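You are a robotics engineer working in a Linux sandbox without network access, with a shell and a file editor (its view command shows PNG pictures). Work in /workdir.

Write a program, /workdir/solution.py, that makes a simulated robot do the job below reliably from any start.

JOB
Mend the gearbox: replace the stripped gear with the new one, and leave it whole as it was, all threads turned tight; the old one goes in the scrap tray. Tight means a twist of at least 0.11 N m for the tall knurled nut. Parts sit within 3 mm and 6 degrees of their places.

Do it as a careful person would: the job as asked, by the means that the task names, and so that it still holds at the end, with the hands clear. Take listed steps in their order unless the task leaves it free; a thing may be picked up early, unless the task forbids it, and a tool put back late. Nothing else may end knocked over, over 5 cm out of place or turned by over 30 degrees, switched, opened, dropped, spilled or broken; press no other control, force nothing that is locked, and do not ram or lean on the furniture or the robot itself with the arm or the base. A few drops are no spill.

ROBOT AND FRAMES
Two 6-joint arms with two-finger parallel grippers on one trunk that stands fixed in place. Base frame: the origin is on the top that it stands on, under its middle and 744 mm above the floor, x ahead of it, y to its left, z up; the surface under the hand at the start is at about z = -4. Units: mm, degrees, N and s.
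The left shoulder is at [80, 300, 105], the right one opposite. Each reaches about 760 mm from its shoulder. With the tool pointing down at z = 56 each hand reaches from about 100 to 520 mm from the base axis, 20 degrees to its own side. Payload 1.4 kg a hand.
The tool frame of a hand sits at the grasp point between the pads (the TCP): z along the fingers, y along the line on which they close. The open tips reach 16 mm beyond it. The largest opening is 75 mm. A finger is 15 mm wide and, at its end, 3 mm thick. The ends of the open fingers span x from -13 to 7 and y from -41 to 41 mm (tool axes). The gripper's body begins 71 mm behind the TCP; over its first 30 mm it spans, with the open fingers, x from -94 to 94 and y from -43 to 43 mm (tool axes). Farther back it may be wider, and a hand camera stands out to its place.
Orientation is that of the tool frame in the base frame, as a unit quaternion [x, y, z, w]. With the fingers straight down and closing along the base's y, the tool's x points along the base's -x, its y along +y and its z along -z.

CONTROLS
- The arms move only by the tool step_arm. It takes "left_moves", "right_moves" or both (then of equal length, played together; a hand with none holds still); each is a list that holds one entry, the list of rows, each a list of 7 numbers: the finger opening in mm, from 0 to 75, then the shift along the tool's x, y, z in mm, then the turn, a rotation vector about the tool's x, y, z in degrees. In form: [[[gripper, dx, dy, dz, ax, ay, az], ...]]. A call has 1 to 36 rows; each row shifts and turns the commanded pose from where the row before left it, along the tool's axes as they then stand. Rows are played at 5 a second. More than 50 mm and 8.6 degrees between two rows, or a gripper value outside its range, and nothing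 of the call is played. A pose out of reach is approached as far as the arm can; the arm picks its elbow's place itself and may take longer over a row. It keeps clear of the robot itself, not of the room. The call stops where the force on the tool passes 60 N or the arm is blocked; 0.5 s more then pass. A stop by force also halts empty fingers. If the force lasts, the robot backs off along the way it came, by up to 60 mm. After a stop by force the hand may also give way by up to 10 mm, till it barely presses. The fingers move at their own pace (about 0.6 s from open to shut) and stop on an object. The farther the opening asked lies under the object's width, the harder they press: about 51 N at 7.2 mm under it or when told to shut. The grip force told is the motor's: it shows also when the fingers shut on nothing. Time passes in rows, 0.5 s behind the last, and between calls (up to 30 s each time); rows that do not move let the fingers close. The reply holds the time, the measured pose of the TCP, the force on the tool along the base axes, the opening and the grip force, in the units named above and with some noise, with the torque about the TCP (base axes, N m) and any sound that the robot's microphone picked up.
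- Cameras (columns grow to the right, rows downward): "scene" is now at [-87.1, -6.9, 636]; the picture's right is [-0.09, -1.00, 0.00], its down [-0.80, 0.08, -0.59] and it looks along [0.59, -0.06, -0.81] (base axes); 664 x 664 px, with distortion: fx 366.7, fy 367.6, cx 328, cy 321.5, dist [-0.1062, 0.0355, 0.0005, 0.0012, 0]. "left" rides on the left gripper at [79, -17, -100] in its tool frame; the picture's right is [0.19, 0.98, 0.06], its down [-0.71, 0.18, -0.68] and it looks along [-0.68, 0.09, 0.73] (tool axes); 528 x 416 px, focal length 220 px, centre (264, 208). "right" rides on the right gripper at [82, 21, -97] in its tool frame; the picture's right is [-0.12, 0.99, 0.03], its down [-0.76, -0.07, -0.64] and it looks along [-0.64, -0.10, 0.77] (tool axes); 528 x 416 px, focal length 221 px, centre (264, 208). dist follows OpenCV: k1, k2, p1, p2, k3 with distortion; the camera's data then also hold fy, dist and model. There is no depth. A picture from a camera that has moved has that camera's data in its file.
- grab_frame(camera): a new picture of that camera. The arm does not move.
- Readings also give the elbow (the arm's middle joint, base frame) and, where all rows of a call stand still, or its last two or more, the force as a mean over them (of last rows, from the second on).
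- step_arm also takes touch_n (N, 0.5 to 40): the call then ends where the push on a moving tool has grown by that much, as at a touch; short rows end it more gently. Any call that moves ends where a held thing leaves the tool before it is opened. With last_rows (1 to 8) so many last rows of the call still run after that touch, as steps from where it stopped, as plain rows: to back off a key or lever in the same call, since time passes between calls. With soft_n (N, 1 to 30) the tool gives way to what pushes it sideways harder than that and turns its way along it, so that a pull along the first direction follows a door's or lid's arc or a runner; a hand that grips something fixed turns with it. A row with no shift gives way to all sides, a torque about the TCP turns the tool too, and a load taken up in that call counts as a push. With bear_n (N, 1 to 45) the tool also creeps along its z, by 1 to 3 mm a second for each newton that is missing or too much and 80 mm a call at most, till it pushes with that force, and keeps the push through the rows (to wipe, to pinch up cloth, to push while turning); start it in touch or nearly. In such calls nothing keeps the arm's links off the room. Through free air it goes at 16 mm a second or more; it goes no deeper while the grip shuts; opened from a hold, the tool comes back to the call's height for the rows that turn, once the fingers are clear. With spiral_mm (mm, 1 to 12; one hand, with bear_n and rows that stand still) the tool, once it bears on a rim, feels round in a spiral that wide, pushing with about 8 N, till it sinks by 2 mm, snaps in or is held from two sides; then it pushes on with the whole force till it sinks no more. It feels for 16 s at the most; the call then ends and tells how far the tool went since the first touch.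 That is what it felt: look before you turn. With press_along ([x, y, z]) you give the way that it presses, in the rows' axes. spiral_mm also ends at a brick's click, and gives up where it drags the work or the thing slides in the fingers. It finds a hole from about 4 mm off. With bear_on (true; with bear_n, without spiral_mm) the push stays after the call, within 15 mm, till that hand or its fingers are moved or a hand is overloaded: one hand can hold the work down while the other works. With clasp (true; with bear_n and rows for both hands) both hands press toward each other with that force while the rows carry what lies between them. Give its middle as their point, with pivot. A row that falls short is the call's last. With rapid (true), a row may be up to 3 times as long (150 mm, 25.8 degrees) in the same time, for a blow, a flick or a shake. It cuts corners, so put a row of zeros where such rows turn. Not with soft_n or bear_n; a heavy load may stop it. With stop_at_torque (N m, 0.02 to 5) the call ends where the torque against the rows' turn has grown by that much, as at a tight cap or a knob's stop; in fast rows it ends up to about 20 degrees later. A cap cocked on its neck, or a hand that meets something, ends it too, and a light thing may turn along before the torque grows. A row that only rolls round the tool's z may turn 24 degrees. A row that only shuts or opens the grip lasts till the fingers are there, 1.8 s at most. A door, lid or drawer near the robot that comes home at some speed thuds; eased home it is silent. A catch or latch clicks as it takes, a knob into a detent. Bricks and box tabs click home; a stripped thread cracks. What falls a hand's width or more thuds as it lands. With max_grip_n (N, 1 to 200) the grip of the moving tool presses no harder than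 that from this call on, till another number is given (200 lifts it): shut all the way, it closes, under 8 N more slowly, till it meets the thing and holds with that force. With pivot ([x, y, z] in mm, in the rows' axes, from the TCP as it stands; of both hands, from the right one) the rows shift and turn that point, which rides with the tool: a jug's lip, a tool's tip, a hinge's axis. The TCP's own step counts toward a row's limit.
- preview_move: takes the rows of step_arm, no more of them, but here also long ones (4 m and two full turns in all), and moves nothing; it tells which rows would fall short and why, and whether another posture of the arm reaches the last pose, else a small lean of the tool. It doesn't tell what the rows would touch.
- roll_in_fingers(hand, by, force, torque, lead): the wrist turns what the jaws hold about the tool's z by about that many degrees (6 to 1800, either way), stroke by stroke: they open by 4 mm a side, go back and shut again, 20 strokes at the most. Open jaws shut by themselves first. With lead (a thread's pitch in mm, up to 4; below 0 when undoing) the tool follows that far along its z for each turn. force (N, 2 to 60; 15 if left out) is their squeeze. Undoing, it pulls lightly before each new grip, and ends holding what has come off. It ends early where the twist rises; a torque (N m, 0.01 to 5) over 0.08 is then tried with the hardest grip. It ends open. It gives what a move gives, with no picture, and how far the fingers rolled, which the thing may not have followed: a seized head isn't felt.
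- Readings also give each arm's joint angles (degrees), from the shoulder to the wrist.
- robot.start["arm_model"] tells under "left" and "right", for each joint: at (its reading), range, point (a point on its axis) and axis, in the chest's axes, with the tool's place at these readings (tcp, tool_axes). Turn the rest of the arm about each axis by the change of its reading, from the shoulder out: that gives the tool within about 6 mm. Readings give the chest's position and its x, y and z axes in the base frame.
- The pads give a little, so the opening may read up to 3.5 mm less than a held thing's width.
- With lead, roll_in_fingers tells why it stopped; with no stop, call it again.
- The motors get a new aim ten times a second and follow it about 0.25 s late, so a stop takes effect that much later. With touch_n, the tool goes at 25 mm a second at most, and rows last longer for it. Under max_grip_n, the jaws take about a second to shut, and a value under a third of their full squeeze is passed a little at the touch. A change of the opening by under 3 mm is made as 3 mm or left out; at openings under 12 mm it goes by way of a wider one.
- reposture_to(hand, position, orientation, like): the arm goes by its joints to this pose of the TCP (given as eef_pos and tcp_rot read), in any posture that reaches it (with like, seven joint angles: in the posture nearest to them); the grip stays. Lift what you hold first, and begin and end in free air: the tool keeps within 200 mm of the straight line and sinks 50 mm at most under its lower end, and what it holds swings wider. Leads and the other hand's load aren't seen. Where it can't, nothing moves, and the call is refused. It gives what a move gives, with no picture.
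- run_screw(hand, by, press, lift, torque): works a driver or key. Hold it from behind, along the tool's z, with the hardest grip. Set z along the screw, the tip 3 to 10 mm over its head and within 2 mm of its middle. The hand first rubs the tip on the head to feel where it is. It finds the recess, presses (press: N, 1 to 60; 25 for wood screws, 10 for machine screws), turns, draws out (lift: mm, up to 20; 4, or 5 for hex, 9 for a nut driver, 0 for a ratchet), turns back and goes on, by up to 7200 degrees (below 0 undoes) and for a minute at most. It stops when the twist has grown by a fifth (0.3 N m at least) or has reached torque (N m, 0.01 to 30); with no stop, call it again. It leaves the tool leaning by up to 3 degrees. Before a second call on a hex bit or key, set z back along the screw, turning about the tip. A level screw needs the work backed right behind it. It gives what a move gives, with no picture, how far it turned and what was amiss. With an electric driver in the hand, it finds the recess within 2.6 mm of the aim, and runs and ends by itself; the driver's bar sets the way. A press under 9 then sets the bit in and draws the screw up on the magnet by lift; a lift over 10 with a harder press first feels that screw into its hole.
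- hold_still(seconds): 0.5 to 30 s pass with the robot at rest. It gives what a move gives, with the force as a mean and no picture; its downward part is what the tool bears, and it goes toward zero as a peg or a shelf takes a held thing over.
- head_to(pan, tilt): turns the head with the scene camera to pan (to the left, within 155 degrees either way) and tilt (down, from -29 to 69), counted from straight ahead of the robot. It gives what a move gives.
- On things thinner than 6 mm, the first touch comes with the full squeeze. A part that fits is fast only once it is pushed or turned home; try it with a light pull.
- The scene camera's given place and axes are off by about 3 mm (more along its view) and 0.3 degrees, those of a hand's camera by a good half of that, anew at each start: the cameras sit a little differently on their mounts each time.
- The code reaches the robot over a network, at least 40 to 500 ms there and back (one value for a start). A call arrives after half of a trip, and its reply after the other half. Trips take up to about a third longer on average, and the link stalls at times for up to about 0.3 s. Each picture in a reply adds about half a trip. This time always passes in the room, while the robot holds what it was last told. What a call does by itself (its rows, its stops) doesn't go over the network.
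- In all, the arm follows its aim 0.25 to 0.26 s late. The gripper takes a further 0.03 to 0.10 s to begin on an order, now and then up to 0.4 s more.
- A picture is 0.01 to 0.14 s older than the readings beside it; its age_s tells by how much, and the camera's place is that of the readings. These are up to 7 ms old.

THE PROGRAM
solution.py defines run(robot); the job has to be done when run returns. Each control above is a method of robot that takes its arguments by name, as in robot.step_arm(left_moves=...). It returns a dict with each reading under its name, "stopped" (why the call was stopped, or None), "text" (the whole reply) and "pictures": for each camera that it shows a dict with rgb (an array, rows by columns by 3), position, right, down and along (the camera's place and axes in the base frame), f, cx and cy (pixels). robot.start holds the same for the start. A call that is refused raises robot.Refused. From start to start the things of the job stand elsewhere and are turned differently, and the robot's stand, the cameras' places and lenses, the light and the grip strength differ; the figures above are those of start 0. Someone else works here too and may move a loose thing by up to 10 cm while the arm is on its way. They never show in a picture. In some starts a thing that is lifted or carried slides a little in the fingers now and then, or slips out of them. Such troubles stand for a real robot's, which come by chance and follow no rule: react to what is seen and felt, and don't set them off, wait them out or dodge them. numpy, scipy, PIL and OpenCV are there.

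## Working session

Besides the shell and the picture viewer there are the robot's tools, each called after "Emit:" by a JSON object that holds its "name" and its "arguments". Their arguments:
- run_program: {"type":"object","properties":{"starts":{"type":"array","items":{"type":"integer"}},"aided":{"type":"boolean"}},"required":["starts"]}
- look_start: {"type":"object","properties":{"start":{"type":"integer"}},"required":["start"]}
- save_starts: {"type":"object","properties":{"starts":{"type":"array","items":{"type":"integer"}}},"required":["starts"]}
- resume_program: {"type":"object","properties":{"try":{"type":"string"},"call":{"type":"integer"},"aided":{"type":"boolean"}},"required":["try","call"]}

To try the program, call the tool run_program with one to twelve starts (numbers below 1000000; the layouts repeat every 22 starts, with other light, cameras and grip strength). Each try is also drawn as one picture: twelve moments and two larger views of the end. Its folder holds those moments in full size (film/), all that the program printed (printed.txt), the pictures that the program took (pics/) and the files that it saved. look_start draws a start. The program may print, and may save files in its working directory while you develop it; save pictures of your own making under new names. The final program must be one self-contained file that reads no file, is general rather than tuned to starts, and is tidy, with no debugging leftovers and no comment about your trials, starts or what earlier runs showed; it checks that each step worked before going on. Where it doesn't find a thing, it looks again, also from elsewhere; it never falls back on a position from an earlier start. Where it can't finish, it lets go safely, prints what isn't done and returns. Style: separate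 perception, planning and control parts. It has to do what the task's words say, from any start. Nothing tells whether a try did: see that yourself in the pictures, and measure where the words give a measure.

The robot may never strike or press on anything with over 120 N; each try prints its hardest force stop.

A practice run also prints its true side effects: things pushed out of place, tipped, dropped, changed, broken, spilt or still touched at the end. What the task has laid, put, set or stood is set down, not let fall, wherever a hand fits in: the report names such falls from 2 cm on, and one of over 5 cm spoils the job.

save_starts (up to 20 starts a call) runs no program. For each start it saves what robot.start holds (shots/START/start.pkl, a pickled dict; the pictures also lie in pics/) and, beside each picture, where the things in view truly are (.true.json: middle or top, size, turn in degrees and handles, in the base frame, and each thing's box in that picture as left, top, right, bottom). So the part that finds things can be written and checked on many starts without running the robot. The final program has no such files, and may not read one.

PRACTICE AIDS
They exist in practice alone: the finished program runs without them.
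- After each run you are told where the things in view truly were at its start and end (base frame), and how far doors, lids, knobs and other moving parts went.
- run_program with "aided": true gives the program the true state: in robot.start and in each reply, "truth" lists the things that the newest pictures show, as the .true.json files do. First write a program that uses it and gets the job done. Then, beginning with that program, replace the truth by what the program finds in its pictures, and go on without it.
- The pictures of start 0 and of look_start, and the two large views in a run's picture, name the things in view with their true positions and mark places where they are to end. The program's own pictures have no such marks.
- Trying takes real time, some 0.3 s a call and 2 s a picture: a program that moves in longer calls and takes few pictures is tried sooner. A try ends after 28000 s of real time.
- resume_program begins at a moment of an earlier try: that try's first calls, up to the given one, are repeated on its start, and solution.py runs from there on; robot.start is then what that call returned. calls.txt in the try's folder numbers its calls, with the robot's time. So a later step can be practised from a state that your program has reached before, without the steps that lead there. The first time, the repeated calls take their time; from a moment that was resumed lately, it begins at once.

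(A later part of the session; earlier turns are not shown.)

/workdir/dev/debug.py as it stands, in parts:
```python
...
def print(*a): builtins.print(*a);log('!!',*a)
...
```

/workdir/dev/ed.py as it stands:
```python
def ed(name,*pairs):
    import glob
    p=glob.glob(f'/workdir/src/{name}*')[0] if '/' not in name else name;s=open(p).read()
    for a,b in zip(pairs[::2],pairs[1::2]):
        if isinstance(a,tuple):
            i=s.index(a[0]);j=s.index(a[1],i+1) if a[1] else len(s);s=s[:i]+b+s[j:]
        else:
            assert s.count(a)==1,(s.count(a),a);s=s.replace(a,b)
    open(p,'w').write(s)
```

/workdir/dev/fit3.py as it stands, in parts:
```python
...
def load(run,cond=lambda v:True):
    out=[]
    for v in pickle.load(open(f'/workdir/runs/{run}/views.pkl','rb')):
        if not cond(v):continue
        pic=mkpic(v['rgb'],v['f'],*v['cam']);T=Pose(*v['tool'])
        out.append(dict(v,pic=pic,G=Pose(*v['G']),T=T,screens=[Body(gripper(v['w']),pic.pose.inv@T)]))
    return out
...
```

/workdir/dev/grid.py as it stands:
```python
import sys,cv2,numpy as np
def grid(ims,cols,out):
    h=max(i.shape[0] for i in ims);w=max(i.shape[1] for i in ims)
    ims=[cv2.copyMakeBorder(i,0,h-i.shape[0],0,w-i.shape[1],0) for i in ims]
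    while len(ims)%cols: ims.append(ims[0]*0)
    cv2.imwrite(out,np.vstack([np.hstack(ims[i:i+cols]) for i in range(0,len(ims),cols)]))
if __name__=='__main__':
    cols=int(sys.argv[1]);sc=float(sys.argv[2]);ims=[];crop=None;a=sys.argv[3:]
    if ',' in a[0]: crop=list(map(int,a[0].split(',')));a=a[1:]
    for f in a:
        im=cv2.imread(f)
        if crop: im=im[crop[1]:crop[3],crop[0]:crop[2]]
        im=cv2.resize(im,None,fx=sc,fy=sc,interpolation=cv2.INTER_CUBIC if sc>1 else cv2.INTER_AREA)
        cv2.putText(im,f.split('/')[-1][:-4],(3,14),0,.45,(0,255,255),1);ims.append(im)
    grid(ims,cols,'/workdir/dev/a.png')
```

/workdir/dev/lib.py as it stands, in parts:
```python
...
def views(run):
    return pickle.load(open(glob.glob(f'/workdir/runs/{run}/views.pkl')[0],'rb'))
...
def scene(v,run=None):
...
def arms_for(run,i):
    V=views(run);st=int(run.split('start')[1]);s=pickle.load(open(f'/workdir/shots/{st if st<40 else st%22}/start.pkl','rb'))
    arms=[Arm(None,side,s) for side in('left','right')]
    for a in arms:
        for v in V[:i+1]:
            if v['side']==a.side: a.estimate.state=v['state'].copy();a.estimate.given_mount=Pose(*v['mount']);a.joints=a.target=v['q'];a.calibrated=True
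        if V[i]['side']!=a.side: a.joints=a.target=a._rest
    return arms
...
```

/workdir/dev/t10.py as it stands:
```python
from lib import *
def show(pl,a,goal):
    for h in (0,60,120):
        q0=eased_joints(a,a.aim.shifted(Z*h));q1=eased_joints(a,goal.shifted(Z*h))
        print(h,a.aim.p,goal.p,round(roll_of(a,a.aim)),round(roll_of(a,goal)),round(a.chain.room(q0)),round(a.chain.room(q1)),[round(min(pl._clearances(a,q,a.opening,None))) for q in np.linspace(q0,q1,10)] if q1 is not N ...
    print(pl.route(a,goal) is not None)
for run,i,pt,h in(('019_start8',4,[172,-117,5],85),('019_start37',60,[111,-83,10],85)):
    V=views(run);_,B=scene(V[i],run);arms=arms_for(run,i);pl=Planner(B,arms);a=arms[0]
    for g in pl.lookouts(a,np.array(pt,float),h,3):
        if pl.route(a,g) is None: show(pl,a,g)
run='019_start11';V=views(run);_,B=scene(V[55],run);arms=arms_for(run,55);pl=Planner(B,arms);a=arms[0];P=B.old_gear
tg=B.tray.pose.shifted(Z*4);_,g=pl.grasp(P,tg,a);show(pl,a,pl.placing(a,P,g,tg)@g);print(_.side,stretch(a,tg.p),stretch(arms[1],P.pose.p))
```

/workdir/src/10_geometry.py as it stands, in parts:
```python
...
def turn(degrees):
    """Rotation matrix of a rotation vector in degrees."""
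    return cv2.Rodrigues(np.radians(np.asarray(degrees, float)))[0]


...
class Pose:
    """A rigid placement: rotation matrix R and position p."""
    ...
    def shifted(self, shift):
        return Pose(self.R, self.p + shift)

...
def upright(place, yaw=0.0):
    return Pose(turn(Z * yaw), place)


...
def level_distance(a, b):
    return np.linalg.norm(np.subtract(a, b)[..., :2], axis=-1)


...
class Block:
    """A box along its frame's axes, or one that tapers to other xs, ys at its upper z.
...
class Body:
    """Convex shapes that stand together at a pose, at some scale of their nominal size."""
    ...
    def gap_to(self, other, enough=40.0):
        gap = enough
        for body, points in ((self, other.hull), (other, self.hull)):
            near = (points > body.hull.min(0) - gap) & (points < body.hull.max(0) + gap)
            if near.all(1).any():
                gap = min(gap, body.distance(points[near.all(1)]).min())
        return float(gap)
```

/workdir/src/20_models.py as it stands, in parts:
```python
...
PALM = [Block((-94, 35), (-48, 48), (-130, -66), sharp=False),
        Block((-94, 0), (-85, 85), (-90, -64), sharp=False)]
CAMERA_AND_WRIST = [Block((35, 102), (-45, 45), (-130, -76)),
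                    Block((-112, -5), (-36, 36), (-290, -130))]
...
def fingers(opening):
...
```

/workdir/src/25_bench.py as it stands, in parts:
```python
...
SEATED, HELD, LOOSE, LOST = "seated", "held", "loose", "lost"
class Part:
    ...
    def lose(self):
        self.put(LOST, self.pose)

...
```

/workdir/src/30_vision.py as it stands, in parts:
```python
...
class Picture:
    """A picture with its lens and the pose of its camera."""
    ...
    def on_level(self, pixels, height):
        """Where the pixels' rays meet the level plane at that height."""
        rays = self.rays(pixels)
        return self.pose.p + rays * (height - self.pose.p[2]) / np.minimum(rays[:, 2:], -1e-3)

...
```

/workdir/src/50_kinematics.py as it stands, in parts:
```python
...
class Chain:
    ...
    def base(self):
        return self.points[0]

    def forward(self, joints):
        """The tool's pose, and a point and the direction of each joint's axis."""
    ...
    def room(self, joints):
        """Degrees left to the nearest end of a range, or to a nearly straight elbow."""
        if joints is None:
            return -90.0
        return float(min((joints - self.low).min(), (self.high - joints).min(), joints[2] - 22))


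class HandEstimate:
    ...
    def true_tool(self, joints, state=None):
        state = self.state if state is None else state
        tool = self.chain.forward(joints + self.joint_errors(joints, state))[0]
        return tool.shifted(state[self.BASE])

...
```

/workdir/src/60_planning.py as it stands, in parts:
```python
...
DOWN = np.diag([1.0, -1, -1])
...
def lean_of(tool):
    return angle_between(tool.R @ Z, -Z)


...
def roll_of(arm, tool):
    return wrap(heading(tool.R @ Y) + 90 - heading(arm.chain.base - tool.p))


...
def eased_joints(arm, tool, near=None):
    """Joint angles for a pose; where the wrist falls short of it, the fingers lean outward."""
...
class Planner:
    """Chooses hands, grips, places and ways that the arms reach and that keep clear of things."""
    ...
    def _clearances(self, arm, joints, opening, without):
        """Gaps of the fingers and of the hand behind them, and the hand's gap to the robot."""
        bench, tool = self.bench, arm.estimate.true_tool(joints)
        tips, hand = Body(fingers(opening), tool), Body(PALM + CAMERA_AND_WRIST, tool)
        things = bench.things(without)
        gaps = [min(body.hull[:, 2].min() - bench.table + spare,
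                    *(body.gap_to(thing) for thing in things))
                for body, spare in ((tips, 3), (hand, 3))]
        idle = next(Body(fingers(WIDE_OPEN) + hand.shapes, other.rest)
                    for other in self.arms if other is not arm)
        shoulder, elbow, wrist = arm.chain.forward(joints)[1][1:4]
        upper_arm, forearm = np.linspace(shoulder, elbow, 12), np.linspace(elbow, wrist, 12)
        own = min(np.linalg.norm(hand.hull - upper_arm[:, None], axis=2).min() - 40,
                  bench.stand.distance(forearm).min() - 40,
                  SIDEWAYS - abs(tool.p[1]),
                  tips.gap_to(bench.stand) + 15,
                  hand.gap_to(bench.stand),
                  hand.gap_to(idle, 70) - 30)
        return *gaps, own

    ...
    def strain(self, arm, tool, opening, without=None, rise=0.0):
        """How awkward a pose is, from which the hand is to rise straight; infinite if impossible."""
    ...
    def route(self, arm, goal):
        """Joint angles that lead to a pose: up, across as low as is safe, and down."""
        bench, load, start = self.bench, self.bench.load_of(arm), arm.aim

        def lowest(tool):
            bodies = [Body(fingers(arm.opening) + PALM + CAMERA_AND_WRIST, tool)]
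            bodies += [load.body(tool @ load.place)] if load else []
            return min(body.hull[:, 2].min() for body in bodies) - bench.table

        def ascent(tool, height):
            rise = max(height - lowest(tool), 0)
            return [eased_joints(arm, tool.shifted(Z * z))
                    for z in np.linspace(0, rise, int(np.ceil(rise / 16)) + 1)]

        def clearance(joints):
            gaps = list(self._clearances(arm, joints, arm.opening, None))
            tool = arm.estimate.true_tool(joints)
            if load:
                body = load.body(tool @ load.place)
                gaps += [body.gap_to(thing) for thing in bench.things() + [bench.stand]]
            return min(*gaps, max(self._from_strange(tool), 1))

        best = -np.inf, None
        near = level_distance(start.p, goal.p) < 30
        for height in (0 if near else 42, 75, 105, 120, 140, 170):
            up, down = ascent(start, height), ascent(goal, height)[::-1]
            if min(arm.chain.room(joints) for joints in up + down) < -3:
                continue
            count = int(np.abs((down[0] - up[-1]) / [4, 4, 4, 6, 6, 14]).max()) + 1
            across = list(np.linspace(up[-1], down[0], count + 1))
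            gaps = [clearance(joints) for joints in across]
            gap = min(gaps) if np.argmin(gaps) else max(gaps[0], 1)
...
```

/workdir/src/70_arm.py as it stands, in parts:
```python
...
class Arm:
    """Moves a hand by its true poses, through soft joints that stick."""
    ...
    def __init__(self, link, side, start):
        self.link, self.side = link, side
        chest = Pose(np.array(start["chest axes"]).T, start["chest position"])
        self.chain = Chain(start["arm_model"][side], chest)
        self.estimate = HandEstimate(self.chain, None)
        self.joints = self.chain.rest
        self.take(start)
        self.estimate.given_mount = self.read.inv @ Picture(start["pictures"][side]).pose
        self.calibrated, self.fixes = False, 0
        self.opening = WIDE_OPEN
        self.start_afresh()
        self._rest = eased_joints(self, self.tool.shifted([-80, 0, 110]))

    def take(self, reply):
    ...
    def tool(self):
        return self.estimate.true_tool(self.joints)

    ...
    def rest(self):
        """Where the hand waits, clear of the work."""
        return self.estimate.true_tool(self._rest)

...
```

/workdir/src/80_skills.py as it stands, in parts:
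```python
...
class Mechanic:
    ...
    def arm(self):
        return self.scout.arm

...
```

```bash
cd /workdir/dev && cat > t11.py <<'E'
from lib import *
for st in range(22):
    s=pickle.load(open(f'/workdir/shots/{st}/start.pkl','rb'))
    T=json.load(open(glob.glob(f'/workdir/shots/{st}/pics/*scene*.true.json')[0]))
    T=T if isinstance(T,list) else T.get('things',T)
    g=lambda n:np.round([x for x in T if n in x['name']][0]['centre'][:2]).astype(int) if [x for x in T if n in x['name']] else None
    print(st,np.round(s['left_eef_pos']).astype(int),np.round(s['right_eef_pos']).astype(int),'lid',g('lid'),'tray',g('scrap tray'),'new',g('new gear'),'leaf',g('leaflet'))
E
python t11.py; cat ../src/10_geometry.py | sed -n 1,255p
```

```text
0 [396 297 108] [ 398 -297  116] lid [326 124] tray [388 -29] new [262 -15] leaf [614  94]
1 [396 296 110] [ 397 -297  118] lid [325  55] tray [ 380 -131] new [214 -42] leaf [586 149]
2 [398 296 102] [ 398 -299  117] lid [228  48] tray [ 335 -157] new [136 -21] leaf [513  88]
3 [392 296 111] [ 397 -297  118] lid [301  47] tray [388 -82] new [ 88 -98] leaf [526 232]
4 [396 296 109] [ 398 -296  116] lid [289 142] tray [369   4] new [217 112] leaf [589 135]
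5 [397 296 110] [ 395 -296  119] lid [274 107] tray [359 -94] new [225  32] leaf [567 239]
6 [398 296 109] [ 396 -296  118] lid [321  46] tray [ 427 -179] new [240 -34] leaf [577 192]
7 [396 296 112] [ 395 -296  121] lid [269 116] tray [369 -94] new [367  88] leaf [557  73]
8 [397 296 114] [ 386 -221  122] lid [255  15] tray [ 290 -179] new [ 172 -117] leaf [522 -49]
9 [398 297 110] [ 396 -297  118] lid [310  70] tray [339 -98] new [225  -4] leaf [567  15]
10 [397 296 110] [ 396 -297  118] lid [252 134] tray [326 -26] new [ 17 136] leaf [575  90]
11 [398 297 107] [ 397 -296  118] lid [332  87] tray [ 330 -128] new [209  88] leaf [604 -26]
12 [398 296 109] [ 397 -297  118] lid [321 111] tray [ 418 -108] new [155 -85] leaf [601 163]
13 [396 296 110] [ 398 -297  118] lid [295  27] tray [ 379 -154] new [134  24] leaf [612  -4]
14 [396 296 115] [ 306 -297  123] lid [212  54] tray [271 -84] new [103  -8] leaf [458 -70]
15 [396 296 108] [ 397 -296  117] lid [232 113] tray [305 -20] new [167  -6] leaf [507 102]
16 [398 296 110] [ 397 -296  118] lid [267 126] tray [272 -48] new [180  75] leaf [537 199]
17 [397 297 110] [ 397 -297  118] lid [304 128] tray [387 -30] new [172 -29] leaf [602 166]
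18 [397 296 109] [ 397 -297  117] lid [300  90] tray [286 -58] new [187  34] leaf [545  36]
19 [398 296 102] [ 294 -376  123] lid [251  45] tray [ 108 -126] new [265 194] leaf [491 -81]
20 [397 296 113] [ 396 -296  122] lid [314  29] tray [ 434 -152] new [414 143] leaf [619 103]
21 [398 296 112] [ 396 -296  119] lid [280 121] tray [318 -15] new [ 230 -135] leaf [518  52]
from functools import cached_property, lru_cache

import cv2
import numpy as np
from scipy import ndimage
from scipy.spatial.transform import Rotation

# =====================================================================================
# Geometry
# =====================================================================================

X, Y, Z = np.eye(3)


def unit(v):
    v = np.asarray(v, float)
    return v / np.maximum(np.linalg.norm(v, axis=-1, keepdims=True), 1e-12)


def wrap(angle, period=360.0):
    return (angle + period / 2) % period - period / 2


def turn(degrees):
    """Rotation matrix of a rotation vector in degrees."""
    return cv2.Rodrigues(np.radians(np.asarray(degrees, float)))[0]


def turn_vector(matrix):
    return Rotation.from_matrix(matrix).as_rotvec(degrees=True)


def heading(v):
    return float(np.degrees(np.arctan2(v[1], v[0])))


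def level(degrees):
    """Horizontal unit vector of that heading."""
    return np.array([np.cos(np.radians(degrees)), np.sin(np.radians(degrees)), 0.0])


def angle_between(a, b):
    return float(np.degrees(np.arccos(np.clip(unit(a) @ unit(b), -1, 1))))


def swing(a, b):
    """Smallest rotation that takes direction a to direction b."""
    axis = np.cross(a, b)
    if np.linalg.norm(axis) < 1e-9:
        axis = np.cross(a, X if abs(unit(a)[0]) < 0.9 else Y)
    return turn(unit(axis) * angle_between(a, b))


class Pose:
    """A rigid placement: rotation matrix R and position p."""

    def __init__(self, R=None, p=(0, 0, 0)):
        self.R = np.eye(3) if R is None else np.asarray(R, float)
        self.p = np.array(p, float)

    def __matmul__(self, other):
        return Pose(self.R @ other.R, self.R @ other.p + self.p)

    def __call__(self, points):
        return np.asarray(points, float) @ self.R.T + self.p

    @property
    def inv(self):
        return Pose(self.R.T, -self.R.T @ self.p)

    def shifted(self, shift):
        return Pose(self.R, self.p + shift)

    def nudged(self, change):
        """Shifted by change[:3] and turned in place by change[3:], in the outer axes."""
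        return Pose(turn(change[3:]) @ self.R, self.p + change[:3])

    def change_to(self, other):
        return np.r_[other.p - self.p, turn_vector(other.R @ self.R.T)]


def upright(place, yaw=0.0):
    return Pose(turn(Z * yaw), place)


def tilt_of(pose):
    return angle_between(pose.R @ Z, Z)


def level_distance(a, b):
    return np.linalg.norm(np.subtract(a, b)[..., :2], axis=-1)


def about(pivot, motion):
    """The rigid motion that turns by motion[3:] about the pivot and shifts by motion[:3]."""
    R = turn(motion[3:])
    return Pose(R, pivot + motion[:3] - R @ pivot)


def along_lines(starts, ends, spacing):
    """Points spread along straight lines, and the lines' directions there."""
    points, tangents = [np.zeros((0, 3))], [np.zeros((0, 3))]
    for a, b in zip(starts, ends):
        count = max(int(np.linalg.norm(b - a) / spacing + 0.37), 1)
        points.append(a + (np.arange(count)[:, None] + 0.5) / count * (b - a))
        tangents.append(np.tile(unit(b - a), (count, 1)))
    return np.vstack(points), np.vstack(tangents)


class Wire:
    """A closed line through some corners: it shows as an edge, and hides nothing."""

    normals = None

    def __init__(self, corners, spacing=3.0):
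        corners = np.array(corners, float)
        self.points, self.tangents = along_lines(corners, np.roll(corners, -1, 0), spacing)

    def edges(self, eye):
        return self.points, self.tangents


def ring(centre, radius, count=14):
    return Wire([np.array(centre) + level(360 * k / count) * radius / np.cos(np.pi / count)
                 for k in range(count)])


def rectangle(half_x, half_y, height):
    return Wire([(x * half_x, y * half_y, height) for x, y in ((1, 1), (-1, 1), (-1, -1), (1, -1))])


class Block:
    """A box along its frame's axes, or one that tapers to other xs, ys at its upper z.

    Only a sharp shape offers its edges for fitting; only a solid one hides what is behind it."""

    def __init__(self, xs, ys, zs, upper=None, sharp=True, solid=True, spacing=3.0):
        spans = np.sort(np.array([(xs, ys), upper or (xs, ys)], float))
        corners = np.array([[[(spans[k, 0, i], spans[k, 1, j], zs[k]) for k in (0, 1)]
                             for j in (0, 1)] for i in (0, 1)])
        normals, offsets, lines = [], [], []
        for axis in range(3):
            faces = np.moveaxis(corners, axis, 0).reshape(2, 4, 3)
            for sign, face in zip((-1, 1), faces):
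                normal = unit(np.cross(face[1] - face[0], face[2] - face[0]))
                normals.append(normal * np.sign(normal[axis]) * sign)
                offsets.append(normals[-1] @ face[0])
            lines.append(faces)
        self.normals, self.offsets = np.array(normals) if solid else None, np.array(offsets)
        starts, ends = np.concatenate(lines, 1)
        self.points, self.tangents = along_lines(starts if sharp else [], ends, spacing)
        self.hull = np.vstack([corners.reshape(8, 3), along_lines(starts, ends, 10)[0]])

    def edges(self, eye):
        return self.points, self.tangents


class Round:
    """A convex turned solid: a profile of (height, radius) about an axis through a point."""

    def __init__(self, centre, profile, axis=2, rings=None, spacing=2.0, sharp=True):
        self.centre = np.array(centre, float)
        self.axis, self.u, self.v = np.roll(np.eye(3), -axis, 0)
        self.profile = np.array(profile, float)
        self.spacing, self.sharp = spacing, sharp
        spokes = self._spokes(np.arange(16) * np.pi / 8)
        normals = [[-self.axis, self.axis]]
        offsets = [[-self.profile[0, 0], self.profile[-1, 0]]]
        for (h0, r0), (h1, r1) in zip(self.profile, self.profile[1:]):
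            out, up = unit([h1 - h0, r0 - r1])
            normals.append(spokes * out + self.axis * up)
            offsets.append([0.98 * r0 * out + h0 * up] * 16)
        self.normals = np.vstack(normals)
        self.offsets = np.concatenate(offsets) + self.normals @ self.centre
        self.hull = np.vstack([self.centre + self.axis * h + spokes * r for h, r in self.profile])
        points, tangents = [np.zeros((0, 3))], [np.zeros((0, 3))]
        rings = self.profile[[0, -1]] if rings is None else rings
        for height, radius in rings if sharp else ():
            count = max(int(2 * np.pi * radius / spacing), 10)
            spokes = self._spokes(np.arange(count) * 2 * np.pi / count)
            points.append(self.centre + self.axis * height + spokes * radius)
            tangents.append(np.cross(self.axis, spokes))
        self.points, self.tangents = np.vstack(points), np.vstack(tangents)

    def _spokes(self, angles):
        return np.outer(np.cos(angles), self.u) + np.outer(np.sin(angles), self.v)

    def edges(self, eye):
        """The rings, and the outline as seen from the eye."""
        points, tangents = [self.points], [self.tangents]
        eye = eye - self.centre
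        towards = np.arctan2(eye @ self.v, eye @ self.u)
        away = np.hypot(eye @ self.u, eye @ self.v) + 1e-9
        for (h0, r0), (h1, r1) in zip(self.profile, self.profile[1:]) if self.sharp else ():
            count = int((h1 - h0) / self.spacing + 0.37)
            share = (np.arange(count)[:, None] + 0.5) / max(count, 1)
            cosine = (r0 + (eye @ self.axis - h0) * (r1 - r0) / (h1 - h0)) / away
            spread = np.arccos(np.clip(cosine, -1, 1))
            for spoke in self._spokes([towards - spread, towards + spread]) * (abs(cosine) < 1):
                a, b = self.axis * h0 + spoke * r0, self.axis * h1 + spoke * r1
                points.append(self.centre + a + share * (b - a))
                tangents.append(np.tile(unit(b - a), (count, 1)))
        return np.vstack(points), np.vstack(tangents)


class Body:
    """Convex shapes that stand together at a pose, at some scale of their nominal size."""

    def __init__(self, shapes, pose=None, scale=1.0):
        self.shapes, self.pose, self.scale = shapes, pose or Pose(), scale
        self.solids = [shape for shape in shapes if shape.normals is not None]

    def at(self, pose):
        return Body(self.shapes, pose, self.scale)

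    def edges(self, eye):
        """Points on the edges, and the edges' directions there."""
        eye = self.pose.inv(eye) / self.scale
        points, tangents = zip(*(shape.edges(eye) for shape in self.shapes))
        return self.pose(np.vstack(points) * self.scale), np.vstack(tangents) @ self.pose.R.T

    def entry(self, eyes, points, margin=0.0):
        """Share of each way from eye to point before it meets the body, grown by the margin."""
        eyes = self.pose.inv(eyes).reshape(-1, 3) / self.scale
        rays = self.pose.inv(points) / self.scale - eyes
        share = np.ones(len(rays))
        for shape in self.solids:
            rate = shape.normals @ rays.T + 1e-12
            reach = (shape.offsets[:, None] + margin - shape.normals @ eyes.T) / rate
            enter = np.where(rate < 0, reach, 0).max(0)
            leave = np.where(rate > 0, reach, 1).min(0)
            share = np.where(enter < np.minimum(leave, share), enter, share)
        return share

    def hides(self, eye, points, margin=-0.03):
        return self.entry(eye, points, margin) < 1

    @cached_property
    def hull(self):
        """Points all over the body's corners and edges."""
        return self.pose(np.vstack([shape.hull for shape in self.solids]) * self.scale)

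    def distance(self, points):
        """About how far each point lies outside the body; never more than it truly does."""
        local = self.pose.inv(points) / self.scale
        return self.scale * np.min([(local @ shape.normals.T - shape.offsets).max(-1)
                                    for shape in self.solids], 0)

    def gap_to(self, other, enough=40.0):
        gap = enough
        for body, points in ((self, other.hull), (other, self.hull)):
            near = (points > body.hull.min(0) - gap) & (points < body.hull.max(0) + gap)
            if near.all(1).any():
                gap = min(gap, body.distance(points[near.all(1)]).min())
        return float(gap)
```

```bash
cd /workdir/dev && cat ../src/50_kinematics.py && cat > t12.py <<'E'
from lib import *
s=pickle.load(open(f'/workdir/shots/0/start.pkl','rb'))
a=Arm(None,'right',s)
for r in (256,220,200,180):
    for z in (110,150,190,230):
        q=eased_joints(a,a.tool.shifted([r-337,0,z]));t=a.estimate.true_tool(q)
        h=Body(fingers(75)+PALM+CAMERA_AND_WRIST,t).hull
        print(r,z,q,'lean %.0f'%lean_of(t),h.min(0),h.max(0),a.chain.forward(q)[1][2])
E
python t12.py
```

```text
# =====================================================================================
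# Kinematics, and where the hands truly are
# =====================================================================================


class Chain:
    """The arm as its motors know it."""

    USED = [0, 1, 3, 4, 5, 6]

    def __init__(self, model, chest):
        self.rest = np.array(model["at"])[self.USED]
        self.low, self.high = np.array(model["range"])[self.USED].T
        self.points = chest(np.array(model["point"])[self.USED])
        self.axes = unit(np.array(model["axis"])[self.USED]) @ chest.R.T
        axes = Rotation.from_matrix(np.array(model["tool_axes"]).T).as_matrix()
        self.tool = chest @ Pose(axes, model["tcp"])

    @property
    def base(self):
        return self.points[0]

    def forward(self, joints):
        """The tool's pose, and a point and the direction of each joint's axis."""
        moved, points, axes = Pose(), [], []
        for point, axis, angle in zip(self.points, self.axes, joints - self.rest):
            points.append(moved(point))
            axes.append(moved.R @ axis)
            R = turn(axis * angle)
            moved = moved @ Pose(R, point - R @ point)
        return moved @ self.tool, np.array(points), np.array(axes)

    def slopes(self, joints):
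        """The tool's pose, and its change for a degree of each joint."""
        tool, points, axes = self.forward(joints)
        return tool, np.vstack([np.radians(np.cross(axes, tool.p - points)).T, axes.T])

    def inverse(self, goal, joints=None):
        """Joint angles for a pose, whatever their ranges; None if there are none."""
        if joints is None:
            joints = self.rest.copy()
            swivel = heading(goal.p - self.base) - heading(self.tool.p - self.base)
            joints[0] += wrap(swivel) * self.axes[0, 2]
            tool, _, axes = self.forward(joints)
            joints[5] += heading(tool.R.T @ goal.R @ X) * (axes[5] @ tool.R @ Z)
        balance = np.array([1, 1, 1, 3.5, 3.5, 3.5])
        for _ in range(25):
            tool, slopes = self.slopes(joints)
            error, slopes = tool.change_to(goal) * balance, slopes * balance[:, None]
            if np.abs(error).max() < 0.02:
                return np.r_[joints[:5], wrap(joints[5])]
            step = np.linalg.solve(slopes.T @ slopes + 0.003 * np.eye(6), slopes.T @ error)
            joints = joints + step * min(1, 25 / np.abs(step).max())
        return None

    def room(self, joints):
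        """Degrees left to the nearest end of a range, or to a nearly straight elbow."""
        if joints is None:
            return -90.0
        return float(min((joints - self.low).min(), (self.high - joints).min(), joints[2] - 22))


class HandEstimate:
    """A Kalman filter for what lies between a hand's readings and its true pose."""

    OFFSET, BASE, MOUNT, SAG, PLAY, SIZE = (
        slice(0, 6), slice(6, 9), slice(9, 15), slice(15, 21), slice(21, 27), 27)
    PLAY_DEGREES = np.array([0.08, 0.06, 0.05, 0.07, 0.09, 0.08])
    BACKLASH = np.array([0.13, 0, 0, 0, 0, 0])  # degrees by which a link trails its motor

    def __init__(self, chain, mount):
        self.chain, self.given_mount = chain, mount
        self.state, self.slack = np.zeros(28), np.zeros(6)
        self.state[self.SAG] = [0, 0.08, 0.03, 0.25, 0.07, 0]
        self.covariance = np.diag(np.r_[[2.5] * 6, [9] * 3, [1.7] * 3, [0.17] * 3,
                                        0, 0.06, 0.05, 0.1, 0.08, 0, self.PLAY_DEGREES, 0] ** 2)

    def joint_errors(self, joints, state):
        tool, points, axes = self.chain.forward(joints)
        levers = np.einsum("ij,ij->i", np.cross(tool(-120 * Z) - points, -Z), axes) / 100
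        return state[self.OFFSET] + state[self.PLAY] + state[self.SAG] * levers + self.slack

    def true_tool(self, joints, state=None):
        state = self.state if state is None else state
        tool = self.chain.forward(joints + self.joint_errors(joints, state))[0]
        return tool.shifted(state[self.BASE])

    def mount(self, state=None):
        """The camera's pose in the tool's frame."""
        state = self.state if state is None else state
        return about(np.zeros(3), state[self.MOUNT]) @ self.given_mount

    def joints_for(self, tool, near=None):
        """The joint readings at which the tool truly has this pose."""
        joints = self.chain.inverse(tool.shifted(-self.state[self.BASE]), near)
        if joints is None:
            return None
        return joints - self.joint_errors(joints - self.state[self.OFFSET], self.state)

    def moved(self, travel):
        """A joint that has turned may rest anywhere in its play, and other postures err otherwise."""
        self.slack = np.clip(self.slack - travel, -self.BACKLASH, self.BACKLASH)
        travel, keep, growth = np.abs(travel), np.ones(28), np.zeros(28)
        keep[self.PLAY] = np.exp(-travel / 0.3 - 0.05)
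        growth[self.PLAY] = self.PLAY_DEGREES ** 2 * (1 - keep[self.PLAY] ** 2)
        growth[self.BASE] = 0.04 ** 2 * travel[:5].max()
        growth[self.OFFSET] = 0.01 ** 2 * travel[:5].max()
        self.state *= keep
        self.covariance = self.covariance * np.outer(keep, keep) + np.diag(growth)

    def linearise(self, function, state):
        value = function(state)
        return value, np.array([(function(state + way) - value) * 100
                                for way in np.eye(28) * 0.01]).T

    def doubt(self, function):
        slopes = self.linearise(function, self.state)[1]
        return slopes @ self.covariance @ slopes.T

    def observe(self, error_of, noise):
        """Take in a measurement: error_of(state) is zero for the true state, up to the noise."""
        state = self.state
        for _ in range(3):
            error, slopes = self.linearise(error_of, state)
            gain = np.linalg.solve(slopes @ self.covariance @ slopes.T + noise,
                                   slopes @ self.covariance).T
            before, state = state, self.state - gain @ (error + slopes @ (self.state - state))
            if np.abs(state - before).max() < 0.5:
                break
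        rest = np.eye(28) - gain @ slopes
        self.state = state
        self.covariance = rest @ self.covariance @ rest.T + gain @ noise @ gain.T
256 110 [ 0.5  -1.54 81.97 86.13 89.7   0.26] lean 13 [ 188.48 -382.29  208.71] [ 397.23 -211.74  532.01] [  72.83 -299.83  368.84]
256 150 [ 0.47 -5.9  77.06 86.09 89.65  0.25] lean 23 [ 173.51 -382.47  248.52] [ 380.71 -211.93  574.89] [  52.78 -300.    367.54]
256 190 [ 0.44 -8.58 70.94 86.17 89.59  0.24] lean 31 [ 162.86 -382.63  288.7 ] [ 365.72 -212.13  610.21] [  40.55 -300.09  365.99]
256 230 [  0.39 -11.5   66.08  84.11  89.52   0.24] lean 41 [ 131.03 -382.79  329.33] [ 347.56 -212.37  636.51] [  27.31 -300.17  363.65]
220 110 [ 0.55 -9.82 89.41 86.14 89.67  0.32] lean 14 [ 150.98 -382.36  208.66] [ 359.   -211.8   532.62] [  34.91 -300.18  365.08]
220 150 [  0.5  -14.35  84.07  86.12  89.6    0.29] lean 24 [ 135.51 -382.58  248.49] [ 342.34 -212.04  574.63] [  14.51 -300.34  360.71]
220 190 [  0.45 -16.96  77.62  86.14  89.52   0.27] lean 33 [ 125.12 -382.77  288.73] [ 326.58 -212.28  608.43] [   2.9  -300.39  357.46]
220 230 [  0.38 -18.01  70.2   86.17  89.43   0.26] lean 41 [  93.61 -382.93  329.3 ] [ 310.92 -212.52  635.89] [  -1.69 -300.35  356.02]
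200 110 [  0.58 -14.88  93.34  86.12  89.65   0.35] lean 15 [ 128.94 -382.43  208.59] [ 336.16 -211.86  533.35] [  12.15 -300.42  360.1 ]
200 150 [  0.51 -19.41  87.72  86.09  89.56   0.32] lean 25 [ 113.58 -382.68  248.47] [ 319.9  -212.14  574.17] [  -7.82 -300.55  353.94]
200 190 [  0.43 -21.88  81.02  86.1   89.45   0.28] lean 35 [ 101.29 -382.88  288.78] [ 303.76 -212.41  606.62] [ -18.47 -300.54  349.93]
200 230 [  0.34 -22.67  73.38  86.15  89.33   0.26] lean 43 [  67.82 -383.07  329.4 ] [ 288.07 -212.66  632.98] [ -21.85 -300.42  348.55]
180 110 [  0.6  -20.22  97.01  86.2   89.61   0.38] lean 17 [ 106.22 -382.52  208.52] [ 313.74 -211.95  534.15] [ -11.3  -300.69  352.69]
180 150 [  0.5  -24.68  91.06  86.16  89.49   0.33] lean 27 [  91.23 -382.8   248.47] [ 296.72 -212.27  573.29] [ -30.32 -300.74  344.83]
180 190 [  0.38 -26.88  84.06  86.19  89.34   0.28] lean 36 [  73.41 -383.02  288.85] [ 280.32 -212.58  604.13] [ -39.45 -300.61  340.42]
180 230 [  0.23 -27.48  76.32  86.11  89.16   0.23] lean 45 [  40.67 -383.31  325.32] [ 264.43 -212.77  629.01] [ -41.9  -300.35  339.17]
```

View /workdir/runs/019_start8/pics/000_scene.png

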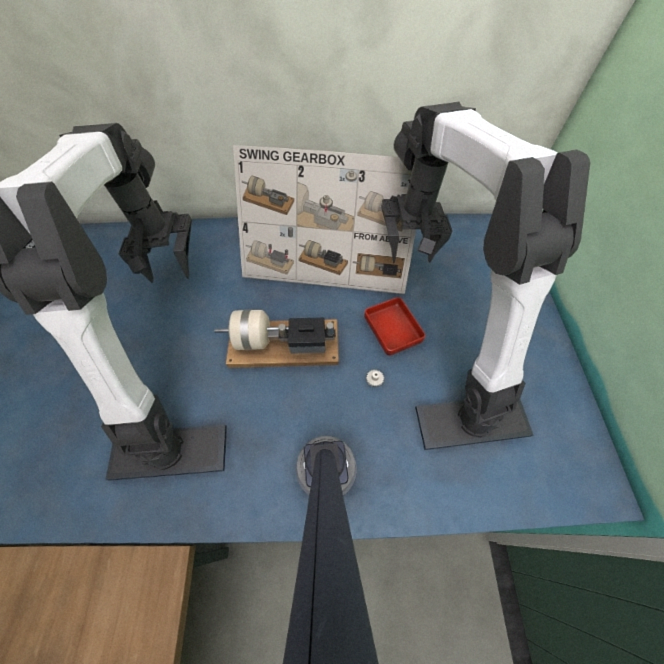

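```bash
cd /workdir/dev && cat > t12.py <<'E'
from lib import *
for st in range(22):
    s=pickle.load(open(f'/workdir/shots/{st}/start.pkl','rb'))
    T=json.load(open(glob.glob(f'/workdir/shots/{st}/pics/*scene*.true.json')[0]))
    T=T if isinstance(T,list) else T.get('things',T)
    l=[x for x in T if 'leaflet' in x['name']][0]
    sz=np.array(l['size'])/2
    L=Body([Block((-sz[0],sz[0]),(-sz[1],sz[1]),(-sz[2],sz[2]))],upright(l['centre'],l['yaw']))
    out=[]
    for side in('left','right'):
        a=Arm(None,side,s)
        t=a.estimate.true_tool(eased_joints(a,Pose(turn(Z*180)@DOWN,np.r_[a.chain.base[:2]+[200,0],230])))
        out.append(round(Body(fingers(75)+PALM+CAMERA_AND_WRIST,t).gap_to(L,300)))
    print(st,out,l['size'],l['yaw'],[x['name'] for x in T] if st==8 else '')
    if st==8:
        p=Picture(s['pictures']['scene']);print(p.on_level(np.array([[640,520],[590,410],[560,350]]),-5))
E
python t12.py
```

```text
0 [142, 166] [407.0, 186.0, 257.0] -86.0 
1 [133, 168] [398.0, 183.0, 252.0] -93.0 
2 [71, 84] [443.0, 203.0, 280.0] -92.0 
3 [84, 221] [420.0, 193.0, 265.0] -87.0 
4 [127, 140] [413.0, 189.0, 261.0] -88.0 
5 [107, 242] [417.0, 191.0, 263.0] -95.0 
6 [122, 195] [425.0, 195.0, 268.0] -91.0 
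7 [110, 91] [425.0, 195.0, 268.0] -98.0 
8 [109, 70] [406.0, 186.0, 256.0] -103.0 ['new gear', 'gearbox lid', 'tall knurled nut', 'tall knurled nut', 'scrap', 'scrap tray', 'gearbox leaflet']
[[-155.5  -551.55   -5.  ]
 [  51.41 -553.71   -5.  ]
 [ 194.43 -549.48   -5.  ]]
9 [116, 105] [436.0, 200.0, 276.0] -92.0 
10 [106, 125] [436.0, 200.0, 275.0] -87.0 
11 [135, 146] [433.0, 198.0, 273.0] -88.0 
12 [128, 170] [400.0, 183.0, 253.0] -84.0 
13 [134, 163] [415.0, 190.0, 262.0] -84.0 
14 [77, 48] [390.0, 179.0, 246.0] -98.0 
15 [87, 115] [406.0, 186.0, 257.0] -93.0 
16 [107, 217] [390.0, 179.0, 246.0] -93.0 
17 [142, 170] [425.0, 195.0, 269.0] -91.0 
18 [112, 71] [428.0, 196.0, 271.0] -108.0 
19 [152, 36] [429.0, 197.0, 271.0] -138.0 
20 [126, 189] [417.0, 191.0, 263.0] -79.0 
21 [75, 106] [401.0, 184.0, 253.0] -82.0 
```

```bash
cd /workdir/dev && cat > e.py <<'E'
from ed import ed
ed('70','''        self._rest = eased_joints(self, self.tool.shifted([-80, 0, 110]))
''','''        above_table = self.chain.base * [1, 1, 0] + [200, 0, 230]
        self.rest_joints = eased_joints(self, Pose(turn(Z * 180) @ DOWN, above_table))
''','return self.estimate.true_tool(self._rest)','return self.estimate.true_tool(self.rest_joints)')
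ed('/workdir/dev/lib.py','a._rest','a.rest_joints')
ed('60','hand.gap_to(idle, 70) - 30','hand.gap_to(idle, 70) - 22',
'''        """Joint angles that lead to a pose: up, across as low as is safe, and down."""
''','''        """Joint angles that lead to a pose: up, across as low as is safe, and down.

        Where no straight way across is clear, the arm draws back toward its rest on the way."""
''',
('''        best = -np.inf, None
        near = level''',None),'''        def crossing(first, last, retreat):
            drawn = [end + (arm.rest_joints - end) * np.r_[[retreat] * 5, 0] for end in (first, last)]
            path = [first]
            for corner in (*drawn, last):
                count = np.ceil(np.abs((corner - path[-1]) / [4, 4, 4, 6, 6, 14]).max())
                path += list(np.linspace(path[-1], corner, int(count) + 1)[1:])
            return path

        best = 0, None
        near = level_distance(start.p, goal.p) < 30
        for retreat, height in product((0, 0.3, 0.7), (0 if near else 42, 75, 105, 120, 140, 170)):
            if best[0] > (min(arm.margin, 5) if retreat else arm.margin):
                break
            up, down = ascent(start, height), ascent(goal, height)[::-1]
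            if min(arm.chain.room(joints) for joints in up + down) < -3:
                continue
            across = crossing(up[-1], down[0], retreat)
            gaps = [clearance(joints) for joints in across]
            gap = min(gaps) if np.argmin(gaps) else max(gaps[0], 1)
            if gap > best[0] + (best[1] is not None):
                best = gap, up[1:] + across[1:] + down[1:] + down[-1:]
        return best[1]
''')
ed('10','from functools import cached_property, lru_cache\n','from functools import cached_property, lru_cache\nfrom itertools import product\n')
E
python e.py; python t10.py
cat > t13.py <<'E'
from lib import *
import time
rng=np.random.default_rng(0)
for run,i in(('019_start8',4),('019_start11',55),('019_start37',60),('019_start41',20),('019_start36',20)):
    V=views(run);_,B=scene(V[i],run);arms=arms_for(run,i);pl=Planner(B,arms)
    for p in B.parts:
        if p.state==HELD:p.lose()
    for a in arms:
        a.calibrated=True;poses=[]
        while len(poses)<25:
            p=np.r_[rng.uniform(60,450),rng.uniform(-220,220),rng.uniform(15,130)]
            t=Pose(turn(Z*rng.uniform(0,360))@DOWN@turn(Y*rng.uniform(-16,16)),p)
            if pl.strain(a,t,30)<np.inf: poses.append(t)
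        bad=0;t0=time.time();mx=0
        for s,g in zip(poses,poses[1:]):
            a.target=a.joints=eased_joints(a,s);a.opening=30;t1=time.time()
            r=pl.route(a,g);mx=max(mx,time.time()-t1)
            if r is None: bad+=1;print('  ',s.p,round(roll_of(a,s)),g.p,round(roll_of(a,g)))
        print(run,a.side,bad,'%.1f max %.1f'%(time.time()-t0,mx))
E
python t13.py
```

```text
0 [326.76  99.62 100.95] [ 325.75 -124.26   25.59] 3 105 16 13 [11, 7, 6, 8, 0, 14, 24, 14, 3, 4]
60 [326.76  99.62 100.95] [ 325.75 -124.26   25.59] 3 105 2 11 [40, 40, 40, 40, 39, 30, 40, 20, 24, 3]
120 [326.76  99.62 100.95] [ 325.75 -124.26   25.59] 3 105 2 7 [40, 40, 40, 40, 40, 40, 40, 28, 5, -16]
True
left 3.0327387241600348 1.9944684893480116
019_start8 left 0 2.1 max 0.2
019_start8 right 0 1.8 max 0.2
019_start11 left 0 1.3 max 0.2
019_start11 right 0 2.3 max 0.7
019_start37 left 0 2.5 max 0.5
019_start37 right 0 2.5 max 0.3
019_start41 left 0 2.7 max 0.4
019_start41 right 0 3.8 max 1.3
019_start36 left 0 3.3 max 0.4
019_start36 right 0 3.0 max 0.5
```

```bash
cd /workdir/dev && cat t8.py; grep -n "FAULT\|!!\|_measure\|look_round" ../runs/019_start40/log.txt | head -60
```

```text
from lib import *
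ims=[]
for arg in sys.argv[1:]:
    run,name,n,pt=arg.split(':');V=views(run);pt=np.array(eval(pt),float)
    I=[i for i,v in enumerate(V) if v['n']<=int(n)][-3:]
    _,B=scene(V[I[-1]],run);P=part_of(B,name);pics=[scene(V[i])[0] for i in I]
    T=min([np.array(t['centre']) for i in I for t in V[i]['truth'] if name.split()[-1] in t['name']],key=lambda c:np.linalg.norm(c-pt))
    pose=spot_part(pics,P,pt,110);print(run,T,pose and (P.centre(pose),tilt_of(pose)))
    for k,pic in enumerate(pics):
        G=guess_poses(pic,P,pt,110);g=min(G,key=lambda g:np.linalg.norm(P.centre(g)-T));print([(round(np.linalg.norm(P.centre(g)-T)),round(tilt_of(g))) for g in G])
        s=Sighting(pic,P,g,doubt_of(3,2,2,8));c=pic.project(T);h=45
        print(triangulate(pics[k:]+pics[:k],P,g,doubt_of(3,2,2,8))[1])
        if pic.shows(c): ims.append(draw(pic,[s.outline],3,(c[0]-h,c[1]-h,c[0]+h,c[1]+h),txt='%d %.2f %s %d'%(I[k],s.agreement,s.good,len(s.outline))))
grid(ims,3,'a.png')
8:  23   24s   look_round [193.3  29.9   5. ] 3 cpu 1.7
12:  32   34s    look_round [193.   30.8  18. ] 3 
13:  32   34s   _measure new gear loose [  61.4 -108.3   11.5] tilt 0 | true-est [ 0.5 -1.2 -0.5] tilt 0 cpu 1.1
21:  91  126s    FAULT plan {np.int64(1), np.int64(3)} /workdir/runs/019_start40
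38: 171  239s    FAULT drop inner nut held [-238.   -18.5   43.6] tilt 0 | true-est [0.5 3.4 3.4] tilt 1 17 19
39: 174  242s    FAULT now inner nut held [-237.6  -19.3   42.8] tilt 0 | true-est [ 23.7  12.4 -35.8] tilt 90
40: 174  242s  !! Trouble: the held thing left the tool.
46: 189  256s    look_round [310.2 303.3   5. ] 3 
52: 204  270s     look_round [308.6 300.8   9.6] 5 cpu 1.0
53: 204  270s    _measure inner nut loose [-215.    -9.     7.5] tilt 90 | true-est [ 1.1  2.1 -0.5] tilt 90 cpu 1.5
72: 242  312s    look_round [305.1 342.1   5. ] 3 
78: 257  326s     look_round [302.8 337.3   9.9] 5 
79: 257  326s    _measure inner nut lost [-253.3  -19.    10.3] tilt 90 | true-est [ 2.7  4.2 -3.3] tilt 90 cpu 1.1
83: 266  335s    look_round [321.   11.9   5. ] 3 
87: 275  344s    look_round [305.4  86.5  87.5] 3 
88: 275  344s     look_round [323.1 152.   52.7] 0 
89: 275  344s    _measure inner nut lost [-253.3  -19.1   10.3] tilt 90 | true-est [ 2.7  4.3 -3.3] tilt 90 
93: 284  355s    look_round [233.9 150.6  20. ] 3 
94: 284  355s     look_round [283.  108.6  47.7] 0 
95: 284  355s    _measure inner nut lost [-253.3  -19.1   10.3] tilt 90 | true-est [ 2.7  4.3 -3.3] tilt 90 
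99: 293  367s    look_round [299.7 -13.4  20. ] 3 
103: 302  377s    look_round [410.2  80.5  20. ] 3 
107: 311  386s    look_round [417.6 210.3  20. ] 3 
108: 311  386s     look_round [370.9 224.7  49. ] 0 
109: 311  386s    _measure inner nut lost [-253.3  -19.1   10.3] tilt 90 | true-est [ 2.7  4.3 -3.3] tilt 90 
113: 320  398s    look_round [240.7 270.4  20. ] 3 
119: 335  412s     look_round [302.3 338.5  10.1] 5 
120: 335  412s    _measure inner nut lost [-253.3  -19.1   10.3] tilt 90 | true-est [ 2.7  4.3 -3.3] tilt 90 cpu 1.1
124: 344  422s    look_round [293.1 -63.7  20. ] 3 
128: 353  431s    look_round [ 110. -130.    5.] 3 
132: 362  446s    look_round [110.   0.   5.] 3 cpu 1.3
136: 371  456s    look_round [110. 130.   5.] 3 
143: 390  481s    look_round [ 240. -130.    5.] 3 cpu 2.2
147: 399  490s    look_round [240.   0.   5.] 3 
151: 409  506s    look_round [240. 130.   5.] 3 
152: 409  506s     look_round [292.  116.8  50.8] 0 
153: 409  506s    _measure inner nut lost [-253.3  -19.1   10.3] tilt 90 | true-est [ 2.7  4.3 -3.3] tilt 90 
157: 419  520s    look_round [ 370. -130.    5.] 3 
161: 428  530s    look_round [370.   0.   5.] 3 
162: 429  536s    look_round [370. 130.   5.] 0 cpu 1.2
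163: 429  536s  !! Trouble: the inner nut isn't to be found.
169: 442  548s    look_round [302.6 340.7   5. ] 3 
175: 457  560s     look_round [302.2 337.6  11.9] 5 
176: 457  560s    _measure inner nut lost [-253.3  -19.1   10.3] tilt 90 | true-est [ 2.7  4.3 -3.3] tilt 90 cpu 1.1
180: 466  570s    look_round [314.8  12.1   5. ] 3 cpu 1.0
184: 475  578s    look_round [305.4  86.5  87.6] 3 
185: 475  578s     look_round [323.5 152.2  51.6] 0 
186: 475  578s    _measure inner nut lost [-253.3  -19.1   10.3] tilt 90 | true-est [ 2.7  4.3 -3.3] tilt 90 
190: 484  590s    look_round [233.9 150.6  20. ] 3 
194: 493  602s    look_round [299.7 -13.4  20. ] 3 
198: 502  612s    look_round [410.2  80.5  20. ] 3 
202: 511  620s    look_round [417.6 210.3  20. ] 3 
206: 520  632s    look_round [240.7 270.4  20. ] 3 
212: 535  647s     look_round [302.4 338.4  11. ] 5 
213: 535  647s    _measure inner nut lost [-253.3  -19.1   10.3] tilt 90 | true-est [ 2.7  4.3 -3.3] tilt 90 cpu 1.1
217: 544  656s    look_round [293.4 -63.6  20. ] 3 
221: 553  667s    look_round [ 110. -130.    5.] 3 cpu 1.1
225: 562  682s    look_round [110.   0.   5.] 3 cpu 1.3
229: 571  692s    look_round [110. 130.   5.] 3 
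233: 581  707s    look_round [ 240. -130.    5.] 3 
```

```bash
cd /workdir/dev && grep -v "look \|sight" ../runs/019_start42/log.txt | sed -n '/FAULT drop lid/,$p' | cut -c1-220 | head -50
```

```text
 336  461s   FAULT drop lid held [-14.9 -38.5 106.9] tilt 0 | true-est [ 0.8 -0.3  0.1] tilt 0 11 15
 339  464s   FAULT now lid held [-15.  -38.3 106.9] tilt 0 | true-est [  11.2 -122.2  -91.9] tilt 180
 339  464s  !! Trouble: the held thing left the tool.
 339  464s  recover
 342  468s  fit lid
 354  484s    look_round [159.8  21.6   5. ] 3 
 369  503s     look_round [155.4  21.8  25.2] 5 cpu 1.1
 369  503s    _measure lid loose [  -5.5 -160.4   16.1] tilt 180 | true-est [ 1.7 -0.1 -1.1] tilt 180 cpu 1.7
 369  503s   find lid loose [  -5.5 -160.4   16.1] tilt 180 | true-est [ 1.7 -0.1 -1.1] tilt 180 cpu 10.4
 374  503s    grasp left lean 153 world 27 roll -13 at [155.3  21.5  24.9] 
 376  509s    confirm lid moved [ 0.5  0.4 -0.3  0.  -0.   0.3] 
 383  519s   take lid held [  -7.5 -162.2   27.1] tilt 180 | true-est [ 1.4 -1.1 -0.1] tilt 180 w 16.8 
 383  519s   park lid
 383  519s    parking None cpu 1.5
 383  519s  !! Trouble: there is no room on the table for the lid.
 383  519s  recover
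 385  523s  fit lid
 385  523s   park lid
 385  523s    parking None cpu 1.4
 385  523s  !! Trouble: there is no room on the table for the lid.
 385  523s  recover
 387  527s  fit lid
 387  527s   park lid
 387  527s    parking None cpu 1.3
 387  527s  !! Trouble: there is no room on the table for the lid.
 387  527s  recover
 389  531s  fit lid
 389  531s   park lid
 390  531s    parking [280.1 316.2  48.7] tilt 68 roll 117 cpu 1.4
 390  531s  !! Trouble: there is no clear way for the left hand.
 390  531s  recover
 392  536s  fit lid
 392  536s   park lid
 393  536s    parking [280.1 316.2  48.7] tilt 68 roll 117 cpu 1.3
 393  536s  !! Trouble: there is no clear way for the left hand.
 393  536s  park lid
 394  536s   parking [280.1 316.2  48.7] tilt 68 roll 117 cpu 1.3
 394  536s  !! Trouble: there is no clear way for the left hand.
 394  536s  recover
 396  545s  park lid
 397  545s   parking [280.1 316.2  48.7] tilt 68 roll 118 cpu 1.3
 397  545s  !! Trouble: there is no clear way for the left hand.
 397  545s  recover
 399  550s  park lid
 400  550s   parking [280.1 316.2  48.7] tilt 68 roll 117 cpu 1.3
 400  550s  !! Trouble: there is no clear way for the left hand.
 400  550s  recover
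 402  555s  park lid
 403  555s   parking [280.1 316.2  48.7] tilt 68 roll 117 cpu 1.3
 403  555s  !! Trouble: there is no clear way for the left hand.
```

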